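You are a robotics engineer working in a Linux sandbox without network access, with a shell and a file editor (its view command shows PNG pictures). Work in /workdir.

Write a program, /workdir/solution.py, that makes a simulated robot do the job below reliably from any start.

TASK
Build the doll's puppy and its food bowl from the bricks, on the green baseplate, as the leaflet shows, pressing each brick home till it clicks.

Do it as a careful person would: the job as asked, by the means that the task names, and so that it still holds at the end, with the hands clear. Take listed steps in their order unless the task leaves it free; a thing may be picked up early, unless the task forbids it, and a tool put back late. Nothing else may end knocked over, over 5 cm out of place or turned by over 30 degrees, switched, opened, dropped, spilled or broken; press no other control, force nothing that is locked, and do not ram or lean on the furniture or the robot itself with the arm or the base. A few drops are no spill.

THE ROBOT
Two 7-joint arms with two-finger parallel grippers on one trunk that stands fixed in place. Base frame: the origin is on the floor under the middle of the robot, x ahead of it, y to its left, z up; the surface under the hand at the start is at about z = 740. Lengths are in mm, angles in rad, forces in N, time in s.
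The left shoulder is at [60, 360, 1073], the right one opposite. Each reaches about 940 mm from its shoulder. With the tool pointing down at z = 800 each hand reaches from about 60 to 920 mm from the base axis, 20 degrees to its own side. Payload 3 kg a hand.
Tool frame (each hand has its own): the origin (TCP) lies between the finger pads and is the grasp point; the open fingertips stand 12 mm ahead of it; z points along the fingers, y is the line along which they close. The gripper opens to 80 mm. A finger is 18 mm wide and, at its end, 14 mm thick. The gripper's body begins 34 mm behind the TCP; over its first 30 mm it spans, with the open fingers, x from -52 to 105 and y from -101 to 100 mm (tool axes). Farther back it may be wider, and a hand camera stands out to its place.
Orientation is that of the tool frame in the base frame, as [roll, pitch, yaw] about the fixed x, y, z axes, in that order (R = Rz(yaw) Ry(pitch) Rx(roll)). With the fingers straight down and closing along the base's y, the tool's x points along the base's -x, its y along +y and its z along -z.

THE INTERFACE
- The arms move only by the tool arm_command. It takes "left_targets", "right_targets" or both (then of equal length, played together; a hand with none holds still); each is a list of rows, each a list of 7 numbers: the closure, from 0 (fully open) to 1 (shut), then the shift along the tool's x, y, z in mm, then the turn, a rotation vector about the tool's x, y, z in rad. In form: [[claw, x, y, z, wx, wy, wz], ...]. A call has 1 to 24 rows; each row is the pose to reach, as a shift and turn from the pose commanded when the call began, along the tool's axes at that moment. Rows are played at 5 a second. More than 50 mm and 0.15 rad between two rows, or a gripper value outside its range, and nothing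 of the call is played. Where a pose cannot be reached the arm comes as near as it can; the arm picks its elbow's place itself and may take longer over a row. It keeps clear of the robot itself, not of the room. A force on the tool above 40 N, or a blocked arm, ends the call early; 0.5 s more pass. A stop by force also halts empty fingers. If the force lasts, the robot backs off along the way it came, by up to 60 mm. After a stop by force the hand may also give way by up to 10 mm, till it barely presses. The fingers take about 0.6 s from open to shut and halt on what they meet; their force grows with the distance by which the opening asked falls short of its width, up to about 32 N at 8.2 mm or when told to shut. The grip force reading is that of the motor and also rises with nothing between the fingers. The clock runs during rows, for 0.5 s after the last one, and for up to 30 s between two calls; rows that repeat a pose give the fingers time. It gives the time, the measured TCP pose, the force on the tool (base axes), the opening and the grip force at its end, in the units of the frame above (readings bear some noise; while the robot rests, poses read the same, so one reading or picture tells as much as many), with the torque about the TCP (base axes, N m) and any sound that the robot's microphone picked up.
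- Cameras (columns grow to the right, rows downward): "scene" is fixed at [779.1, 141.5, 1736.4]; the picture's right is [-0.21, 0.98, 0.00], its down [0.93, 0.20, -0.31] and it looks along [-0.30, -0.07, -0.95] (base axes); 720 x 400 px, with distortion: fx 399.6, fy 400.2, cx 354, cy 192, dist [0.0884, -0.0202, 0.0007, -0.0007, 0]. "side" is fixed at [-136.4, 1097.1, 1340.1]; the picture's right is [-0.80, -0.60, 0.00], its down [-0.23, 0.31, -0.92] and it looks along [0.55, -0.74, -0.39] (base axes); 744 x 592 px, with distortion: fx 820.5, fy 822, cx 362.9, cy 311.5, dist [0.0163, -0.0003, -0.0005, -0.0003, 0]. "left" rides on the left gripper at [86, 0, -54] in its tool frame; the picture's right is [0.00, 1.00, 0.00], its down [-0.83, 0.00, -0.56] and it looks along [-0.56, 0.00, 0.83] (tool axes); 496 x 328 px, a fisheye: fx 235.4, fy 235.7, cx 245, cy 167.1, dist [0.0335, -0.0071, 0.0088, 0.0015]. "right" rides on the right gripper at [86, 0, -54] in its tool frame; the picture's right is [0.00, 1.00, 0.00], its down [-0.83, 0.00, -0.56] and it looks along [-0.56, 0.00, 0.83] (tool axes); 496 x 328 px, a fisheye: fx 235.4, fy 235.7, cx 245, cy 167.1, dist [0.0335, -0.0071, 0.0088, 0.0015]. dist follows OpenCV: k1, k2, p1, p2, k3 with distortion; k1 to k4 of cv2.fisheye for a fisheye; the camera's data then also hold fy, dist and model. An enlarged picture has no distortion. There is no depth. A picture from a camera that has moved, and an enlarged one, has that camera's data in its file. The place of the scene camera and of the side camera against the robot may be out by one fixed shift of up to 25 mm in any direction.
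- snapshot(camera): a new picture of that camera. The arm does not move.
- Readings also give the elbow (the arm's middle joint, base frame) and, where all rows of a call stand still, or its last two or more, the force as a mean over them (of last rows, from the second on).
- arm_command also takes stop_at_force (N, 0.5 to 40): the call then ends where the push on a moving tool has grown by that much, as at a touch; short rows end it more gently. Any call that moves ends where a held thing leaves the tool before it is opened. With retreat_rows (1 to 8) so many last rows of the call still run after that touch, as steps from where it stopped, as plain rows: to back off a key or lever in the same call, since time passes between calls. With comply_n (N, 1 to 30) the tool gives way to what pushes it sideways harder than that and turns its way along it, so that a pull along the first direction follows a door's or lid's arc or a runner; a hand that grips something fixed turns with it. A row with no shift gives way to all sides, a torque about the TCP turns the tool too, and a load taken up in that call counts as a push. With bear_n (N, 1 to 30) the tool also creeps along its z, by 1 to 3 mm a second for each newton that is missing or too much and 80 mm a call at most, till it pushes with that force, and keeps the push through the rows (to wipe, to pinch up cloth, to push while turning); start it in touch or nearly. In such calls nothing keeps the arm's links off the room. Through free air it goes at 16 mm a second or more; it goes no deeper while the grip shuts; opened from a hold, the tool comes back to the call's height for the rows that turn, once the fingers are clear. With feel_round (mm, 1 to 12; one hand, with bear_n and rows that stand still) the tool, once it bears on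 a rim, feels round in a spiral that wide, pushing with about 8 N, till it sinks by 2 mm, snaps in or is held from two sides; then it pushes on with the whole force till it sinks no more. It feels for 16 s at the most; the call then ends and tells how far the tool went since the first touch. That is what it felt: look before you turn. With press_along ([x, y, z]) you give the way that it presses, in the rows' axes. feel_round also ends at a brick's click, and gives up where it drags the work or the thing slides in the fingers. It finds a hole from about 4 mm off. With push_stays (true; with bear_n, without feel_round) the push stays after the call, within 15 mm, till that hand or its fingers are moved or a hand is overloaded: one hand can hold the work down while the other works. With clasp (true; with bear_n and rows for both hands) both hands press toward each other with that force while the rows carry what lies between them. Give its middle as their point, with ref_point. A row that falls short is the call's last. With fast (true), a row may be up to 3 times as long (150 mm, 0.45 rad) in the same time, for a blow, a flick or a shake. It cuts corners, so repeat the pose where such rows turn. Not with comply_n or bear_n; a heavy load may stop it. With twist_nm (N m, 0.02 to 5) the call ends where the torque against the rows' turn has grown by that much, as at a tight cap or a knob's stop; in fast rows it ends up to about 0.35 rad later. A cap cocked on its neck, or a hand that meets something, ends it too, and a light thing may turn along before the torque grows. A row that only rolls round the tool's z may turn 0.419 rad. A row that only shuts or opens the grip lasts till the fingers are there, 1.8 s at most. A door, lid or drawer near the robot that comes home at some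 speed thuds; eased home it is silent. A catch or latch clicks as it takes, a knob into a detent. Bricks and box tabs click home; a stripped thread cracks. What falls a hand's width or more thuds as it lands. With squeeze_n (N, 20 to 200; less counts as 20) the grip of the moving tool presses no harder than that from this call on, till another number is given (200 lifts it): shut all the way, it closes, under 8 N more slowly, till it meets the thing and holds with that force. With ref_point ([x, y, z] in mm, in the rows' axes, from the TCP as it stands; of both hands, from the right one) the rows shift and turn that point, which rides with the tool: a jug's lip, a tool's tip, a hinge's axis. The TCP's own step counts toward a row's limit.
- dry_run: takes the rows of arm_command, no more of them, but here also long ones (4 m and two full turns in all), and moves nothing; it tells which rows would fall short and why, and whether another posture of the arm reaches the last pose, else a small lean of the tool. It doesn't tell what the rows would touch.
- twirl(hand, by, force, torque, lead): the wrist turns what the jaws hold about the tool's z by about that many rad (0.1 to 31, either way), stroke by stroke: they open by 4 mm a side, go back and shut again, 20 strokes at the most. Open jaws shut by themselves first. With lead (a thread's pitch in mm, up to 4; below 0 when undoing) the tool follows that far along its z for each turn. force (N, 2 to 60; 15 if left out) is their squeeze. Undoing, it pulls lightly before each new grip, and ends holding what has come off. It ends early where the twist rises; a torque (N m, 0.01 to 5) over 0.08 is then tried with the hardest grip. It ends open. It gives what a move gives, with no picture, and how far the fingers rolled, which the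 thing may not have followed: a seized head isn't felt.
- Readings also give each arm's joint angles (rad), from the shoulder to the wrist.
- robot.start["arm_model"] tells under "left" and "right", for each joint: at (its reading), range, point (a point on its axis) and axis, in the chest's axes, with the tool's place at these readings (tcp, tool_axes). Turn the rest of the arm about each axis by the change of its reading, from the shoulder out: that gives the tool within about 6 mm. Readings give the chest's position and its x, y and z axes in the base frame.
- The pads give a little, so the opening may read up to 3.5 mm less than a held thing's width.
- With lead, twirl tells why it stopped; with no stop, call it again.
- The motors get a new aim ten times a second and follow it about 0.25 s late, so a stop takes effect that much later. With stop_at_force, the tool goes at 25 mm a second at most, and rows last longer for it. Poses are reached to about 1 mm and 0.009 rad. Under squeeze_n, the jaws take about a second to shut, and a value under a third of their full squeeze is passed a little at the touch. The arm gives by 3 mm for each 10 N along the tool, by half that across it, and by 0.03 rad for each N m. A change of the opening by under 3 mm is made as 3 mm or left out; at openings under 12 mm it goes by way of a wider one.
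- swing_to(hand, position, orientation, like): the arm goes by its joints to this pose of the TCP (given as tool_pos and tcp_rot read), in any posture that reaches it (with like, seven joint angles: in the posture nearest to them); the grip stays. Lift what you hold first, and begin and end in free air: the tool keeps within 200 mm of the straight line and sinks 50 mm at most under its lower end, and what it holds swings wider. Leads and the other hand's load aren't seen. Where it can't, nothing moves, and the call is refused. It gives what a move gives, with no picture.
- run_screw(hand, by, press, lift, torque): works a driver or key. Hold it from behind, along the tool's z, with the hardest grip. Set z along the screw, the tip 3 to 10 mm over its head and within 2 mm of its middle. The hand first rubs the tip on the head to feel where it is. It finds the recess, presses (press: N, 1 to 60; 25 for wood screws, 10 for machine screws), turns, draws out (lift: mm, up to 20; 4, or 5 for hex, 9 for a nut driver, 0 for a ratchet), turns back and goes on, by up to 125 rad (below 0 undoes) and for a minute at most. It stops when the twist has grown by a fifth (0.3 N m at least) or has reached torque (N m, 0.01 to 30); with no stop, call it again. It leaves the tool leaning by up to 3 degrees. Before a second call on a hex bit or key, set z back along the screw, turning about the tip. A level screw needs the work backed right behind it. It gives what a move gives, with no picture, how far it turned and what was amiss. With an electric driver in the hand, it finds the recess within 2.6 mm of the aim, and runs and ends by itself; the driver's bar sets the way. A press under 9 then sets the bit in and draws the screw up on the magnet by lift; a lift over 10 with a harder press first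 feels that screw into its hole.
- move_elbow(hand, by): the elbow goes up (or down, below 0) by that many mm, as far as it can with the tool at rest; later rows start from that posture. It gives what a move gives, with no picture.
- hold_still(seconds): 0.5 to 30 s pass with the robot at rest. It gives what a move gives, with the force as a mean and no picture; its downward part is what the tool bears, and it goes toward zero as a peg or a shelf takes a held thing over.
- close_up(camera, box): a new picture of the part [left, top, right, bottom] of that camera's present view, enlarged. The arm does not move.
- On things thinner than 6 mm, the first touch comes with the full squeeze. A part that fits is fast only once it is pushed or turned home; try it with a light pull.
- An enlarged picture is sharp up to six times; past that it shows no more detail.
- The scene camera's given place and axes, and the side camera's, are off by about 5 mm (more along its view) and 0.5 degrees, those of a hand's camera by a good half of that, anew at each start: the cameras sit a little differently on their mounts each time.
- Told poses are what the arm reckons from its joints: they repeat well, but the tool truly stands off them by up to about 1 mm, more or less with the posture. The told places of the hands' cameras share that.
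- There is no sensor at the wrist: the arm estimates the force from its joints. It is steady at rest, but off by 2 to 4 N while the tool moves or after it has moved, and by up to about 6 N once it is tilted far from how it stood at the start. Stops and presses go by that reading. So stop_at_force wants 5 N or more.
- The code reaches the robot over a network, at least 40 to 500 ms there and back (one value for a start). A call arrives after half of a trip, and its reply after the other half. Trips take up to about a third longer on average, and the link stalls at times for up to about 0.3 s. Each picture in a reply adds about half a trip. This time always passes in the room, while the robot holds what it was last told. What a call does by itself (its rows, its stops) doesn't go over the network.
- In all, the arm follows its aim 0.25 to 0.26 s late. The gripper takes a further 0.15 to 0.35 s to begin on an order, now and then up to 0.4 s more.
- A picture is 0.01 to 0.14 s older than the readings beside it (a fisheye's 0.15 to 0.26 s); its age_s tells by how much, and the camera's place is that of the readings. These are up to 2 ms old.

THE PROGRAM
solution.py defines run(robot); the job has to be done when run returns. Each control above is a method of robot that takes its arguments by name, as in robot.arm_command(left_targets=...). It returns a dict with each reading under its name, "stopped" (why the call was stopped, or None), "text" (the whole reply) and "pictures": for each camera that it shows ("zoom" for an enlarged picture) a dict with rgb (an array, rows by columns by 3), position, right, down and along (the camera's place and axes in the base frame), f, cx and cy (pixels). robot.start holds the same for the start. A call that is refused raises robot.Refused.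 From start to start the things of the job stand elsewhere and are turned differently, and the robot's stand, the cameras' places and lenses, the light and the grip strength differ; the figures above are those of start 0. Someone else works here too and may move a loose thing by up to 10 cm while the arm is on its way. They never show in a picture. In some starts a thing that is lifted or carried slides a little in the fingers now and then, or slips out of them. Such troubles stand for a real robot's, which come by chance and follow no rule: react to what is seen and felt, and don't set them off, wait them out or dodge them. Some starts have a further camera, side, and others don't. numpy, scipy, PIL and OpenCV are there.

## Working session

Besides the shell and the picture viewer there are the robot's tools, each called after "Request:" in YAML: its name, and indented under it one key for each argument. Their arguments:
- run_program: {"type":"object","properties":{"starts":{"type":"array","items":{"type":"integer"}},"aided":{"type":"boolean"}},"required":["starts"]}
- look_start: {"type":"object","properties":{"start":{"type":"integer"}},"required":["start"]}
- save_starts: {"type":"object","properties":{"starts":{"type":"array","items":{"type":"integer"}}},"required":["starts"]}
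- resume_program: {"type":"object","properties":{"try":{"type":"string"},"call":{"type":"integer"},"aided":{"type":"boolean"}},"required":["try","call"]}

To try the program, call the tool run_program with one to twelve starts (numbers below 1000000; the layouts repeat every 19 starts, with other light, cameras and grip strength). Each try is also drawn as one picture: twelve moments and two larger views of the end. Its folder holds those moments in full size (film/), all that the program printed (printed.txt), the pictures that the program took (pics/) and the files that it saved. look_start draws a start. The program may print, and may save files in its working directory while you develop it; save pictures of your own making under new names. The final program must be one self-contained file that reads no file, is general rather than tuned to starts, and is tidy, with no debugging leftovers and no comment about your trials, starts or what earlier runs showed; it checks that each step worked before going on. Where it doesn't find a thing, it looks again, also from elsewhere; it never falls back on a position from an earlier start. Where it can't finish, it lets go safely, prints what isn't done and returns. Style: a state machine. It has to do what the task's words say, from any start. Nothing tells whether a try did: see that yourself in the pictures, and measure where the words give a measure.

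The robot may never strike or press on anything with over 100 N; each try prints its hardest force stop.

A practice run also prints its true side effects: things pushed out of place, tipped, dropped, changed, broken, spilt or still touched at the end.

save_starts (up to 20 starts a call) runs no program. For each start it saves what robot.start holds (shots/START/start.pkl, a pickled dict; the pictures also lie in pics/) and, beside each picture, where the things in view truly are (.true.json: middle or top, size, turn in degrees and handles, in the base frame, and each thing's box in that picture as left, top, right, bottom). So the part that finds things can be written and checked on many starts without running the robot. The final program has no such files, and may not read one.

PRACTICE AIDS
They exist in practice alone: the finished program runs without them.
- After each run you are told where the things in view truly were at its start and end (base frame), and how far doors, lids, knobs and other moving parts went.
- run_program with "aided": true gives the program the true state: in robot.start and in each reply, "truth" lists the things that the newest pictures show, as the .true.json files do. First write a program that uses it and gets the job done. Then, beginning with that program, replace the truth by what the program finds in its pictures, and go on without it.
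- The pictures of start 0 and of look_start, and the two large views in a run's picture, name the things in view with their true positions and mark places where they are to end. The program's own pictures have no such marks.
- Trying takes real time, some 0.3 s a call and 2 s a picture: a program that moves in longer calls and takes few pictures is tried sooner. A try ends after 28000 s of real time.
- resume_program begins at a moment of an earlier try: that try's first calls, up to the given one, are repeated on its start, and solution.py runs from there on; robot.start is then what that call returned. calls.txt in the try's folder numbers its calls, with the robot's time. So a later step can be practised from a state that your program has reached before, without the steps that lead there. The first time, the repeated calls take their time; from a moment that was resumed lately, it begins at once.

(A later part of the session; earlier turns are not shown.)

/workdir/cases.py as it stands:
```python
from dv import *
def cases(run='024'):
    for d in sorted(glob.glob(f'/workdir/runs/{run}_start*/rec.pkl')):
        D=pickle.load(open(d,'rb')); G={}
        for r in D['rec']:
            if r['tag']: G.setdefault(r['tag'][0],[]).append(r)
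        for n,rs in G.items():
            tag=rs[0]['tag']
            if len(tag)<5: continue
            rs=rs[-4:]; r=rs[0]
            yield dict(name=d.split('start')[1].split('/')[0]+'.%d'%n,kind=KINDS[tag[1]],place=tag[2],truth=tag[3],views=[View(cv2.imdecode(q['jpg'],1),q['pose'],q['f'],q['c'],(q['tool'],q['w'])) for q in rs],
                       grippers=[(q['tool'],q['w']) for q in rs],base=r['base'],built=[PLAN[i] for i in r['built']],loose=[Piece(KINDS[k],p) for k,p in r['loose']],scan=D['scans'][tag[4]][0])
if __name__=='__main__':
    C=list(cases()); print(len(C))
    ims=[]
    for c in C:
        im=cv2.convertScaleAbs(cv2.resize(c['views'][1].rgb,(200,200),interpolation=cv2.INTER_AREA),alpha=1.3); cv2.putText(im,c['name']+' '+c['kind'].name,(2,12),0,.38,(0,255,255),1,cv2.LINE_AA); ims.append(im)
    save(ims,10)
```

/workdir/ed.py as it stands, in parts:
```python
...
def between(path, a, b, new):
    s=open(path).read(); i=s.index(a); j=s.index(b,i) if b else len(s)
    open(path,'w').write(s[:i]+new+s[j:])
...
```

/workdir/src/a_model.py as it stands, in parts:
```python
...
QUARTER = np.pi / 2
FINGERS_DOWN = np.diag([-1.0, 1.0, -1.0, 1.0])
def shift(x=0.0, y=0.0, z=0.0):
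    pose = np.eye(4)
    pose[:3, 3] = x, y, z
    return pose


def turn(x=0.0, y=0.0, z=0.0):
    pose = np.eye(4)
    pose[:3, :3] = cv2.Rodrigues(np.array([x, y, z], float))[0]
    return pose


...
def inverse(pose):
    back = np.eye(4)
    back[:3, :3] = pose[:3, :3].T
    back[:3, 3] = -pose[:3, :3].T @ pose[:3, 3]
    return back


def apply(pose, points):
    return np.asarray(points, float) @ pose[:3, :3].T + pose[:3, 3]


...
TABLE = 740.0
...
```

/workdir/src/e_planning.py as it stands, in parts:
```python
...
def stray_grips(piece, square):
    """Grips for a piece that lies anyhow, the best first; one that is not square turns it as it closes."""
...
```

```bash
cd /workdir && cat src/z_dev.py x0.py x4.py d20.py d12.py ed.py
```

```text
# ================================================================ DEV HOOKS
import time as _t, pickle as _pk, builtins as _b, traceback as _tb
np.set_printoptions(precision=2, suppress=True, linewidth=220)
_LOG = open('log.txt', 'w'); _STOCK = open('stock.txt', 'w'); _REC = []; _S = {'calls': 0, 't': 0, 'truth': None, 'state': '', 'b': None, 'T0': _t.time()}
def log(*a):
    if _S.get('sup'): a = (*a, 'pic', *_S.pop('sup'))
    _b.print('%6.1f' % _S['t'], *a, file=_LOG, flush=True)
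def print(*a):
    log('PRINT', *a)
    if 'not done' not in str(a[0]): _b.print('%.0f' % _S['t'], *[str(x)[:150] for x in a])
def _ps(p): return '[%.1f %.1f %.1f | %.1f]' % (*p[:3, 3], np.degrees(heading(p)))
def _wrap(cls, name, after):
    f = getattr(cls, name) if cls else globals()[name]
    def g(*a, **k):
        r = f(*a, **k); after(r, *a, **k); return r
    setattr(cls, name, g) if cls else globals().__setitem__(name, g)
class _Robot:
    def __init__(s, r): s.r = r; s.start = r.start; s.Refused = r.Refused
    def __getattr__(s, name):
        f = getattr(s.r, name)
        def g(**k):
            _S['calls'] += 1; r = f(**k); _S['t'] = r.get('t', _S['t'])
            if 'left_tool_pos' in r: _S['last'] = r
            if r.get('truth'): _S['truth'] = r['truth']
            ex = [l for l in r['text'].split('\n') if 'heard' in l or 'stopped' in l or 'short' in l or 'bear' in l]
            if name == 'arm_command':
                side = 'left' if 'left_targets' in k else 'right'
                log('   cmd', side[0], len(k[side + '_targets']), {a: b for a, b in k.items() if 'targets' not in a} or '', r[side + '_tool_pos'], 'F', r[side + '_wrist_force'], 'w', r[side + '_width'], 'j', *np.round(r[side + '_joint angles'], 1), *ex)
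            elif ex: log('   ', name, *ex)
            return r
        return g
def _err():
    b = _S['b']; h = b.job.hand.pose; F = level(*b.target[:3, 3], heading(h) + np.pi)
    e = offset(b.target, h @ b.held); M = F[:3, :3].T @ b.target[:3, :3]
    return np.r_[M @ e[:3], M @ e[3:] * 1e3]
_wrap(Hand, 'sink', lambda r, h, d, *a: _S['b'].held is not None and _S['state'] == 'press' and log('   SUNK %.1f' % d, _err(), 'clicks', max(0, _S['b'].joints - _S['b'].joints_before), 'F', h.push, 'gap %.1f' % _S['b'].gap()))
_wrap(Builder, 'align', lambda r, b: log('   ALIGNED', PLAN.index(b.job.seat), _err()))
def _photo(v, h, *a):
    b = _S['b']; n = len(_REC); v.n = n
    _REC.append(dict(n=n, state=_S['state'], jpg=cv2.imencode('.jpg', v.rgb, [1, 93])[1], pose=v.pose, f=v.focal, c=v.centre, tool=h.pose, w=h.width, side=h.side,
                     held=b.held, taken=b.taken, kind=b.job and KINDS.index(b.job.piece.kind), seat=b.job and b.job.seat and PLAN.index(b.job.seat), hold=b.job and b.job.grip.hold, target=b.target, base=b.table.base, built=[PLAN.index(s) for s in b.table.built], fits=[], loose=[(KINDS.index(p.kind), p.pose) for p in b.table.loose], tag=_S.get('tag')))
_wrap(Hand, 'photograph', _photo)
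def _sup(r, v, e, p):
    if hasattr(v, 'n'): _REC[v.n]['fits'].append((r, v.project(apply(p, e.points)).astype(np.float16), p))
    if hasattr(v, 'n') and _S['state'] != 'reach': _S.setdefault('sup', []).append('%d:%.2f' % (v.n, r))
_wrap(None, 'balanced_support', _sup)
_wrap(Builder, 'look_at_piece', lambda r, b, h, p: log('   seen pic', len(_REC) - 1, r[1].kind.name, '%.2f' % r[1].score, _ps(r[1].pose), 'expected', _ps(p.pose)))
_wrap(Builder, 'sight', lambda r, b, **k: log('   sight err', _err(), 'held', offset(inverse(b.job.grip.hold), b.held) * [1, 1, 1, 1e3, 1e3, 1e3], 'gap %.1f' % b.gap(), 'seat', offset(b.table.base @ b.job.seat.pose, b.target) * [1, 1, 1, 1e3, 1e3, 1e3]))
_wrap(Builder, 'grasp', lambda r, b: b.held is not None and log('   TAKEN', offset(np.eye(4), b.taken @ b.job.grip.hold) * [1, 1, 1, 1e3, 1e3, 1e3], 'z %.2f' % ((b.job.hand.pose @ b.taken)[2, 3] - TABLE)))
def _seeload(b, v, f=Builder.see_load):
    t = b.taken
    try: f(b, v)
    finally:
        if b.taken is not t: log('   SLID', offset(np.eye(4), b.taken @ inverse(t)) * [1, 1, 1, 1e3, 1e3, 1e3], 'w', b.job.hand.width)
Builder.see_load = _seeload
_wrap(Hand, 'calibrate', lambda r, h: log('   calibrated', r, h.mount[:3, 3]))
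def _stock(r, t, scans):
    log('   stock', None if t.base is None else _ps(t.base), 'missing', [k.name for k in t.missing()], len(t.loose))
    _b.print(*['%s %s %.2f' % (p.kind.name, _ps(p.pose), p.score) for p in t.loose], '', sep='\n', file=_STOCK, flush=True)
    _S.setdefault('scans', []).append([(cv2.imencode('.jpg', p.rgb, [1, 95])[1], p.pose, p.focal, p.centre, p.gripper) for p, l in scans])
_wrap(Table, 'take_stock', _stock)
def _job(j, t):
    if j: log('   JOB', j.hand.side, j.piece.kind.name, _ps(j.source @ j.grip.hold), 'seat', j.seat and PLAN.index(j.seat), 'spot', j.spot is not None and _ps(j.spot), 'cost %.0f grip %.0f w %.0f open %.0f slack %.0f' % (j.cost, j.grip.cost, j.grip.width, j.opening, j.hand.slack(j.source @ j.grip.hold)))
_wrap(Table, 'next_job', _job)
import io as _io, zlib as _zl, base64 as _b64
_NAMED = [*PLAN, *KINDS, BASEPLATE, *[k.shape for k in KINDS]]; _BIG = {}; _STATES = {}
class _P(_pk.Pickler):
    def persistent_id(s, o):
        if isinstance(o, type) and globals().get(o.__name__) is o and o.__module__ == __name__: return ('g', o.__name__)
        if isinstance(o, (Seat, Kind, Shape)): return ('n', [x is o for x in _NAMED].index(True))
        if isinstance(o, _Robot): return ('r', 0)
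        if isinstance(o, View): return ('r', 1)
        if isinstance(o, np.ndarray) and o.size > 3000: _BIG[id(o)] = o; return ('b', id(o))
class _U(_pk.Unpickler):
    def persistent_load(s, p): return {'g': globals(), 'n': _NAMED, 'r': [s.robot, None], 'b': s.big}[p[0]][p[1]]
def _state(name):
    f = getattr(Builder, name)
    def g(b):
        _S['state'] = name; _S['b'] = b; log(name.upper(), '(real %.0f call %d)' % (_t.time() - _S['T0'], _S['calls']))
        buf = _io.BytesIO(); _P(buf).dump(b); _STATES[_S['calls'], name] = buf.getvalue()
        if name == 'choose' and len(b.table.built) >= DEV.get('stop', 99) or b.troubles > DEV.get('troubles', 99) and name != 'finish': return State.FINISH
        return f(b)
    setattr(Builder, name, g)
DEV = {}
#EXPERIMENT
for _s in State:
    if _s is not State.DONE: _state(_s.name.lower())
def run(robot):
    try:
        if 'resume' in DEV:
            _S['calls'], name, blob, big = _pk.loads(_zl.decompress(_b64.b64decode(DEV['resume'])))
            u = _U(_io.BytesIO(blob)); u.robot = _Robot(robot); u.big = big; b = _S['b'] = u.load(); b.troubles = 0
            DEV.get('patch', id)(b); b.run(State[DEV.get('state', name).upper()])
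        else: Builder(_Robot(robot)).run()
    except Exception:
        log(_tb.format_exc()); _b.print(_tb.format_exc()[-900:])
    finally:
        _pk.dump(dict(rec=_REC, scans=_S.get('scans')), open('rec.pkl', 'wb'))
        _pk.dump((_STATES, _BIG), open('states.pkl', 'wb'))
        _b.print('built', len(_S['b'].table.built), 'troubles', _S['b'].troubles, 'real %.0f' % (_t.time() - _S['T0']))
DEV.update(troubles=5)
DEV.update(troubles=8)
_choose=Builder.choose; _rng=None
def _c(b):
    global _rng
    T=b.table; b.joints_before=None
    if _rng is None:
        _rng=np.random.default_rng(int(abs(b.robot.start['left_tool_pos'][0])*10)); _S['k']=int(_rng.choice([0,2,4,7,9,13])); _S['n']=0; _b.print('k',_S['k'])
    if len(T.built)<_S['k']: return _choose(b)
    if _S['n']>=9: return State.FINISH
    _S['n']+=1; n=_S['n']
    for i in _rng.permutation(len(T.loose)):
        p=T.loose[i]; lean=(-32,) if n%3==1 else (0,)
        jobs=[j for h in b.hands for j in T.picks(h,p,[(g,0) for g in grips_on(p.kind.shape,(0,),lean)],T.obstacles(p))]
        if jobs and p.score>.45 and p.kind not in _S.setdefault('used',[]): break
    else: return State.FINISH
    _S['used'].append(p.kind); b.job=min(jobs,key=lambda j:j.cost); return State.REACH
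def _drop(b):
    T=b.table;job=b.job;h=job.hand;n=_S['n']
    if len(T.built)<_S['k'] or n==0: return _sd(b)
    pts=T.obstacles(); free=n%3==1 or n==2
    if free:
        for x,y in T.spots(job.piece):
            up=level(x,y,TABLE+150,h.azimuth([x,y]))@FINGERS_DOWN; tool=raised(up@turn(y=np.radians(80)),-92)
            if min(h.slack(up),h.slack(tool),h.slack(raised(tool,45)))>15 and clearance(tool,60,pts)>5: break
        else: free=False
    if free:
        b.travel(h,up)
        if n==1:
            for q in (tool,up@turn(y=-1.5)): log('DRY',{k:v for k,v in b.robot.r.dry_run(**{h.side+'_targets':[[1,*map(float,offset(h.aim,q))]]}).items() if k!='truth'})
        h.move(raised(tool,45)); h.touch_down(tool)
        h.set_opening(job.opening); h.move(raised(tool,45),up)
    else:
        if n%3==0 or n==5: x,y,_=apply(T.base,[_rng.uniform(-80,70),_rng.uniform(-40,40),0])
        else:
            o=min(T.loose,key=lambda q:apart(q.pose,T.base)+_rng.uniform(0,150)); x,y=o.pose[:2,3]+_rng.uniform(-18,18,2)
        top=pts[np.linalg.norm(pts[:,:2]-[x,y],axis=1)<110,2].max()
        b.travel(h,h.within_reach(level(x,y,top+45,h.azimuth([x,y])+_rng.uniform(-1,1))@FINGERS_DOWN)); x,y=h.pose[:2,3]; h.set_opening(job.opening)
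    b.held=None; place=np.array([x,y,TABLE]); tag=_S['tag']=[n,KINDS.index(job.piece.kind),place]
    b.rescan(h,shift(*place)); b.look_round(h,place); _S['tag']=None; tag.append(_S['truth']); tag.append(len(_S['scans'])-1)
    b.park(h); T.clutter=np.vstack([T.clutter,columns_over(np.array([place+[a,c,0] for a in(-25,0,25) for c in(-25,0,25)]),30)]) if free else T.clutter
    _b.print(n,job.piece.kind.name,place[:2].round(),[k.name for k in T.missing()].count(job.piece.kind.name))
    return State.CHOOSE
_sd=Builder.set_down; Builder.set_down=_drop; Builder.choose=_c
from d12 import *
from multiprocessing import Pool
R=pickle.load(open('/tmp/strays.pkl','rb')); K={k.name:k for k in KINDS+[BASEPLATE]}
import cases as CS
KN={c['name']:c['kind'].name for c in CS.cases()}
def one(r):
    line,name,pose,score,known=r
    if score<.42 or ONLY and name not in ONLY: return
    T=Table([FakeHand('left'),FakeHand('right')]); T.base=known[0][1]
    T.loose=[Piece(K[n],p) for n,p in known[1:] if CLEAN==0 or abs(p[2,3]-740)<.01 or abs(p[2,2]-1)<1e-6]
    T.built=[]; T.known_top=np.float32([p[:2,3] for n,p in known])
    p=Piece(K[KN[name]],pose); T.loose.append(p); t=time.time(); j=T.rescue(p)
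    tilt=lambda q:np.degrees(np.arccos(np.clip(q[2,2],-1,1)))
    s='%5s %-19s tilt %3.0f z %4.1f'%(name,p.kind.name,tilt(pose),apply(pose,p.kind.shape.hull)[:,2].min()-740)
    if j: s+=' -> %3.0f %s ax %s w%.0f+%.0f lean %2.0f/%2.0f share %.2f cost %.0f'%(tilt(j.spot),'sq' if j.grip.square else 'RO','xyz'[np.abs(j.grip.hold[:3,1]).argmax()],j.grip.width,j.opening-j.grip.width,180-tilt(j.tool),180-tilt(j.spot@j.grip.hold),pad_share(p.kind.shape,j.grip.hold,0),j.cost)
    else: s+=' NONE'
    return s+' %.0fs'%(time.time()-t)
CLEAN=1; ONLY=sys.argv[1:]
with Pool(2) as P_: print(*filter(None,P_.map(one,R,1)),sep='\n')
from dv import *
class FakeHand(Hand):
    def __init__(s,side):
        s.side=side;s.sign=1 if side=='left' else -1;s.shoulder=np.array([60,360.*s.sign,1073]);s.rest=shift(380,500*s.sign,1060)@FINGERS_DOWN;s.pose=s.rest;s.opening=s.width=80
def simulate(scans,verbose=True):
    T=Table([FakeHand('left'),FakeHand('right')]);T.take_stock(scans);T.take_surroundings(scans)
    print('missing',[k.name for k in T.missing()],len(T.loose),'leaflet',len(T.leaflets),'clutter',len(T.clutter),T.base[:2,3])
    ims=[]
    for p,l in scans:
        im=annotate(p,T.loose)
        for P,c in((T.leaflets,(255,0,0)),(T.clutter,(0,0,255))):
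            for u in p.project(P[P[:,2]<741]).astype(int): cv2.circle(im,tuple(int(x) for x in u),3,c,-1)
        ims.append(cv2.resize(im,None,fx=.55,fy=.55,interpolation=cv2.INTER_AREA))
    save(ims,2)
    out=[]
    while T.open_seats:
        t=time.time();j=T.next_job()
        if j is None: print('STUCK',T.open_seats[0].kind.name);break
        h=j.hand;tool=j.source@j.grip.hold;h.opening=h.width=j.opening
        w1=T.way(h,drawn_back(tool));h.pose=tool;h.opening=0;h.width=j.grip.width;T.loose.remove(j.piece)
        end=(T.base@j.seat.pose if j.seat else j.spot)@j.grip.hold
        w2=T.way(h,raised(end,45),(j.piece.kind.shape,inverse(j.grip.hold)));h.pose=raised(end,34)
        if j.seat: T.built.append(j.seat)
        else: j.piece.pose=j.spot;T.loose.append(j.piece)
        out.append('%s%s:c%.0f/g%.0f%s'%(h.side[0],PLAN.index(j.seat) if j.seat else ' RELAY '+j.piece.kind.name,j.cost,j.grip.cost,' %.1fs'%(time.time()-t) if time.time()-t>1.5 else ''))
    print(' '.join(out))
if __name__=='__main__':
  P=pickle.load(open('/tmp/plans.pkl','rb'))
  for s in map(int,sys.argv[1:]):
    sc=[View(*o[3:7],(shift(*o[4][:3,3])@shift(86,0,-54)@FINGERS_DOWN,40)) for o in P if o[0]==s];simulate([(v,colour_labels(v)) for v in sc])
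def sub(path, old, new):
    s=open(path).read(); assert s.count(old)==1, (path, old, s.count(old))
    open(path,'w').write(s.replace(old,new))
def between(path, a, b, new):
    s=open(path).read(); i=s.index(a); j=s.index(b,i) if b else len(s)
    open(path,'w').write(s[:i]+new+s[j:])
A,V,C,D,P,B,Z=['src/'+n+'.py' for n in 'a_model b_vision c_finding d_arm e_planning f_builder z_dev'.split()]
```

```bash
cd /workdir && cat > /tmp/e.py <<'EOF'
import sys; sys.path.insert(0,'/workdir')
from ed import *
between(P,'def righted(','def stray_grips(','''def toppling(shape, pose):
    """How badly a piece let go in a pose lands: upright below 0.5, on a side up to 1.5, else on its top."""
    up = pose[2, :3] / np.r_[shape.half, shape.height / 2]
    return np.arctan2(np.abs(up[:2]).max(), up[2]) / QUARTER


def righted(shape, hold):
    """The most upright pose in which a piece can be let go on the table, over the origin, and what that costs."""
    options = []
    for lean, lowest in RIGHTING_LEANS:
        pose = FINGERS_DOWN @ turn(y=lean) @ inverse(hold)
        bottom = apply(pose, shape.hull)[:, 2].min()
        drop = max(0.5, bottom - lowest + 1.5)
        if drop < 6:
            cost = np.interp(toppling(shape, pose), [0, 0.25, 0.5, 1.0, 1.4, 2], [0, 30, 250, 300, 700, 750])
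            cost += 60 * np.arccos(np.clip(pose[2, 2], -1, 1)) + 30 * abs(lean) + 6 * drop
            options.append((cost, shift(*-apply(pose, shape.middle)[:2], TABLE + drop - bottom) @ pose))
    return min(options, key=lambda option: option[0], default=(np.inf, None))


''')
EOF
python3 /tmp/e.py && cat dv.py && sed -i "s/s+=' -> %3.0f %s ax/s+=' top %.2f'%toppling(p.kind.shape,j.spot)+' -> %3.0f %s ax/" d20.py && ls -la /tmp/strays.pkl && time OMP_NUM_THREADS=1 python3 d20.py
```

```text
import pickle,time,sys,glob
exec(''.join(open(f).read() for f in sorted(glob.glob('/workdir/src/[a-y]_*.py'))))
np.set_printoptions(precision=2,suppress=True,linewidth=200)
def campose(p):
    T=np.eye(4);M=np.stack([p['right'],p['down'],p['along']],1);U,_,V=np.linalg.svd(M);T[:3,:3]=U@V;T[:3,3]=p['position'];return T
def mkview(p,corr=np.eye(4)): return View(p['rgb'],campose(p)@corr,p['f'],(p['cx'],p['cy']))
def tool(r):
    T=np.eye(4);T[:3,:3]=r['R'];T[:3,3]=r['p'];return T
def draw(view,items,k=2,gain=1.3):
    im=cv2.convertScaleAbs(cv2.resize(view.rgb,None,fx=k,fy=k,interpolation=cv2.INTER_CUBIC),alpha=gain)
    for n,(e,pose) in enumerate(items):
        for u in view.project(apply(pose,e.points)):
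            cv2.circle(im,tuple(int(round(((x+.5)*k-.5)*16)) for x in u),14,[(0,255,255),(255,0,255),(0,255,0),(255,255,0)][n%4],-1,cv2.LINE_AA,4)
    return im
def save(ims,cols,name='m'):
    h=max(i.shape[0] for i in ims);w=max(i.shape[1] for i in ims)
    o=np.zeros((h*((len(ims)+cols-1)//cols),w*cols,3),np.uint8)
    for n,i in enumerate(ims): o[h*(n//cols):h*(n//cols)+i.shape[0],w*(n%cols):w*(n%cols)+i.shape[1]]=i
    cv2.imwrite(f'/workdir/v/{name}.png',o[...,::-1])
LC=np.array([(200,170,120),(255,255,255),(255,120,0),(255,230,0),(110,50,10),(220,0,0),(255,100,200),(0,0,255),(0,160,0),(30,30,30),(90,0,90)],np.uint8)
def annotate(pv,found,labels=None):
    im=cv2.convertScaleAbs(pv.rgb,alpha=1.2) if labels is None else LC[labels]
    im=np.ascontiguousarray(im)
    for p in found:
        o=outline(pv,*p.body);cv2.polylines(im,[o],True,(0,255,255),1)
        cv2.putText(im,'%s %.2f'%(p.kind.name,p.score),(int(o[:,0].min())-20,int(o[:,1].min())-3),0,.42,(0,0,160),1,cv2.LINE_AA)
    return im
-rw-r--r-- 1 agent agent 124611 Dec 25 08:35 /tmp/strays.pkl
  0.1 white 2x3 brick     tilt   0 z 10.4 top 0.00 ->   0 sq ax y w31+15 lean  0/ 0 share 1.00 cost 47 1s
  0.2 black 1x2 tile      tilt 177 z  0.2 top 1.24 ->  94 sq ax y w15+15 lean 27/58 share 0.06 cost 887 1s
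  0.3 orange 2x4 plate    tilt   1 z  9.0 top 0.00 ->   1 sq ax x w63+8 lean  0/ 0 share 0.17 cost 119 1s
  0.4 brown 1x2 brick     tilt  90 z -0.6 NONE 18s
  0.5 brown 2x2 tile      tilt  92 z  6.6 top 0.11 ->  42 sq ax x w31+15 lean  1/49 share 0.28 cost 156 2s
  0.6 blue 2x2 brick      tilt  20 z 34.7 top 0.02 ->   2 sq ax x w31+15 lean  0/18 share 0.78 cost 68 2s
  0.7 white 2x2 brick     tilt 148 z  0.1 top 0.67 ->  71 sq ax y w31+15 lean 18/58 share 0.36 cost 481 3s
  0.8 orange sloped brick tilt 140 z -0.2 top 0.69 ->  72 sq ax y w31+15 lean  9/58 share 0.25 cost 473 2s
  0.9 orange 2x2 brick    tilt  89 z -1.0 top 0.09 ->  13 sq ax x w31+15 lean 45/32 share 0.22 cost 158 2s
 10.1 orange 2x2 brick    tilt 180 z -0.1 top 1.00 ->  90 sq ax y w31+15 lean 36/54 share 0.19 cost 541 1s
 10.3 orange sloped brick tilt   1 z 10.7 top 0.00 ->   1 sq ax y w31+15 lean  0/ 0 share 0.58 cost 57 1s
 10.4 white 2x2 brick     tilt 179 z -0.2 top 1.01 ->  90 sq ax x w31+15 lean 36/54 share 0.19 cost 551 1s
 10.5 brown 2x2 tile      tilt   1 z 10.5 top 0.00 ->   0 sq ax x w31+15 lean  0/ 0 share 0.22 cost 80 0s
 10.6 pink 2x2 plate      tilt   1 z 33.8 top 0.00 ->   0 sq ax x w31+15 lean  1/ 0 share 0.33 cost 60 0s
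 10.7 orange 2x4 brick    tilt 180 z  0.0 top 0.84 ->  86 sq ax y w31+15 lean 36/58 share 0.19 cost 523 1s
 11.1 orange sloped brick tilt   6 z  8.7 top 0.00 ->   1 sq ax y w31+15 lean  3/ 5 share 0.83 cost 55 1s
 11.2 white 2x3 brick     tilt  90 z  0.7 top 0.15 ->  22 sq ax x w47+15 lean 18/49 share 0.92 cost 129 1s
 11.3 orange 2x4 plate    tilt 158 z  5.1 top 0.26 ->  77 sq ax y w31+8 lean 30/58 share 0.25 cost 298 5s
 11.4 orange 2x4 brick    tilt 180 z  0.1 top 0.84 ->  85 sq ax y w31+11 lean 36/58 share 0.19 cost 539 2s
 11.5 yellow 2x2 tile     tilt 179 z 10.5 top 1.23 ->  94 sq ax x w31+11 lean 27/58 share 0.06 cost 894 1s
 11.7 brown 1x2 brick     tilt   0 z  1.8 top 0.00 ->   0 sq ax y w15+15 lean  0/ 0 share 0.50 cost 66 1s
 11.8 blue 2x2 brick      tilt   1 z 11.5 top 0.00 ->   0 sq ax y w31+15 lean  1/ 0 share 1.00 cost 44 1s
 11.9 white 2x2 brick     tilt 179 z -0.3 top 0.99 ->  90 sq ax x w31+15 lean 36/54 share 0.19 cost 534 1s
 12.1 brown 1x2 brick     tilt  90 z  0.0 top 0.09 ->  13 sq ax y w15+15 lean 45/32 share 0.72 cost 121 1s
 12.2 orange 2x2 brick    tilt   0 z 23.2 top 0.00 ->   0 sq ax y w31+15 lean  0/ 0 share 1.00 cost 49 1s
 12.3 orange 2x4 plate    tilt 180 z  0.8 top 1.00 ->  90 sq ax y w31+15 lean 45/45 share 0.25 cost 547 1s
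  3.1 brown 1x2 brick     tilt  90 z -0.9 top 0.24 ->  18 sq ax x w31+15 lean 27/45 share 0.50 cost 175 1s
  3.2 orange 2x4 plate    tilt   0 z  1.3 top 0.00 ->   0 sq ax y w31+15 lean  0/ 0 share 0.33 cost 61 0s
  3.3 orange sloped brick tilt  90 z -0.7 top 0.12 ->  18 sq ax x w31+15 lean 27/45 share 0.94 cost 153 1s
  3.4 orange 2x2 brick    tilt  90 z -0.2 top 0.06 ->   9 sq ax x w31+15 lean 36/45 share 0.58 cost 116 1s
  3.5 red 2x2 plate       tilt  24 z  0.9 top 0.01 ->   3 sq ax y w31+11 lean 27/ 0 share 0.14 cost 134 3s
  4.1 white 2x2 brick     tilt  11 z  1.3 top 0.01 ->   2 sq ax x w31+15 lean  2/ 9 share 0.86 cost 64 1s
  4.2 black 1x2 tile      tilt  30 z  0.4 top 0.01 ->   3 sq ax x w31+15 lean  9/36 share 0.14 cost 146 1s
  4.3 orange 2x2 brick    tilt   0 z 10.3 top 0.00 ->   0 sq ax x w31+15 lean  0/ 0 share 0.50 cost 59 1s
  4.4 brown 1x2 brick     tilt  91 z  0.3 top 0.36 ->  28 sq ax x w31+15 lean 27/36 share 0.06 cost 397 3s
  4.5 white 2x6 plate     tilt   0 z 11.3 top 0.00 ->   0 sq ax y w31+11 lean  0/ 0 share 0.33 cost 95 0s
  4.6 orange 2x4 plate    tilt   1 z 10.9 top 0.00 ->   1 sq ax x w63+8 lean  0/ 0 share 0.33 cost 104 1s
  4.7 orange 2x4 brick    tilt  90 z -0.6 top 0.06 ->   9 sq ax x w63+11 lean 27/54 share 0.19 cost 187 4s
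  4.8 yellow 2x2 tile     tilt  37 z  5.0 top 0.02 ->   8 sq ax x w31+15 lean 21/ 9 share 0.28 cost 107 1s
  4.9 white 2x3 brick     tilt  67 z  9.0 top 0.00 ->   0 sq ax x w47+15 lean 27/40 share 0.69 cost 103 2s
  5.1 white 2x2 brick     tilt  90 z -0.2 top 0.16 ->  22 sq ax y w31+15 lean 36/32 share 0.61 cost 138 2s
  5.2 orange sloped brick tilt   0 z 22.8 top 0.00 ->   0 sq ax y w31+15 lean  0/ 0 share 0.89 cost 48 1s
  5.3 orange 2x4 plate    tilt   1 z 10.0 top 0.00 ->   1 sq ax x w63+11 lean  0/ 0 share 0.11 cost 132 2s
  5.4 brown 1x2 brick     tilt  95 z -2.5 top 0.25 ->  19 sq ax x w31+15 lean 27/50 share 0.31 cost 171 1s
  5.5 white 2x3 brick     tilt  91 z -0.4 top 0.16 ->  23 sq ax x w47+15 lean 18/50 share 0.94 cost 138 2s
  5.6 red 2x2 plate       tilt 127 z  8.6 top 0.12 ->  43 sq ax x w31+15 lean 39/49 share 0.17 cost 222 2s
  6.2 white 2x6 plate     tilt  23 z  0.3 top 0.00 ->   5 sq ax y w31+15 lean 18/ 0 share 0.33 cost 74 1s
  6.3 red 2x2 plate       tilt  42 z  7.1 top 0.03 ->  15 sq ax y w31+15 lean  7/27 share 0.31 cost 109 2s
  6.4 white 2x3 brick     tilt  20 z  0.1 top 0.01 ->   2 sq ax x w47+15 lean  0/18 share 0.78 cost 65 1s
  6.5 orange 2x4 plate    tilt  38 z  6.4 top 0.02 ->  10 sq ax x w63+15 lean 19/ 9 share 0.28 cost 102 1s
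  6.6 brown 1x2 brick     tilt  91 z -0.3 top 0.25 ->  19 sq ax x w31+15 lean 22/54 share 0.25 cost 202 1s
  6.7 white 2x2 brick     tilt 179 z  0.1 top 1.00 ->  90 sq ax x w31+15 lean 36/54 share 0.19 cost 525 1s
  6.8 orange sloped brick tilt 139 z -0.2 top 0.44 ->  54 sq ax y w31+15 lean 45/40 share 0.11 cost 429 1s
  6.9 brown 2x2 tile      tilt   1 z 10.3 top 0.00 ->   1 sq ax x w31+15 lean  0/ 0 share 0.17 cost 94 1s
real	0m46.866s
user	1m31.864s
sys	0m0.174s
```

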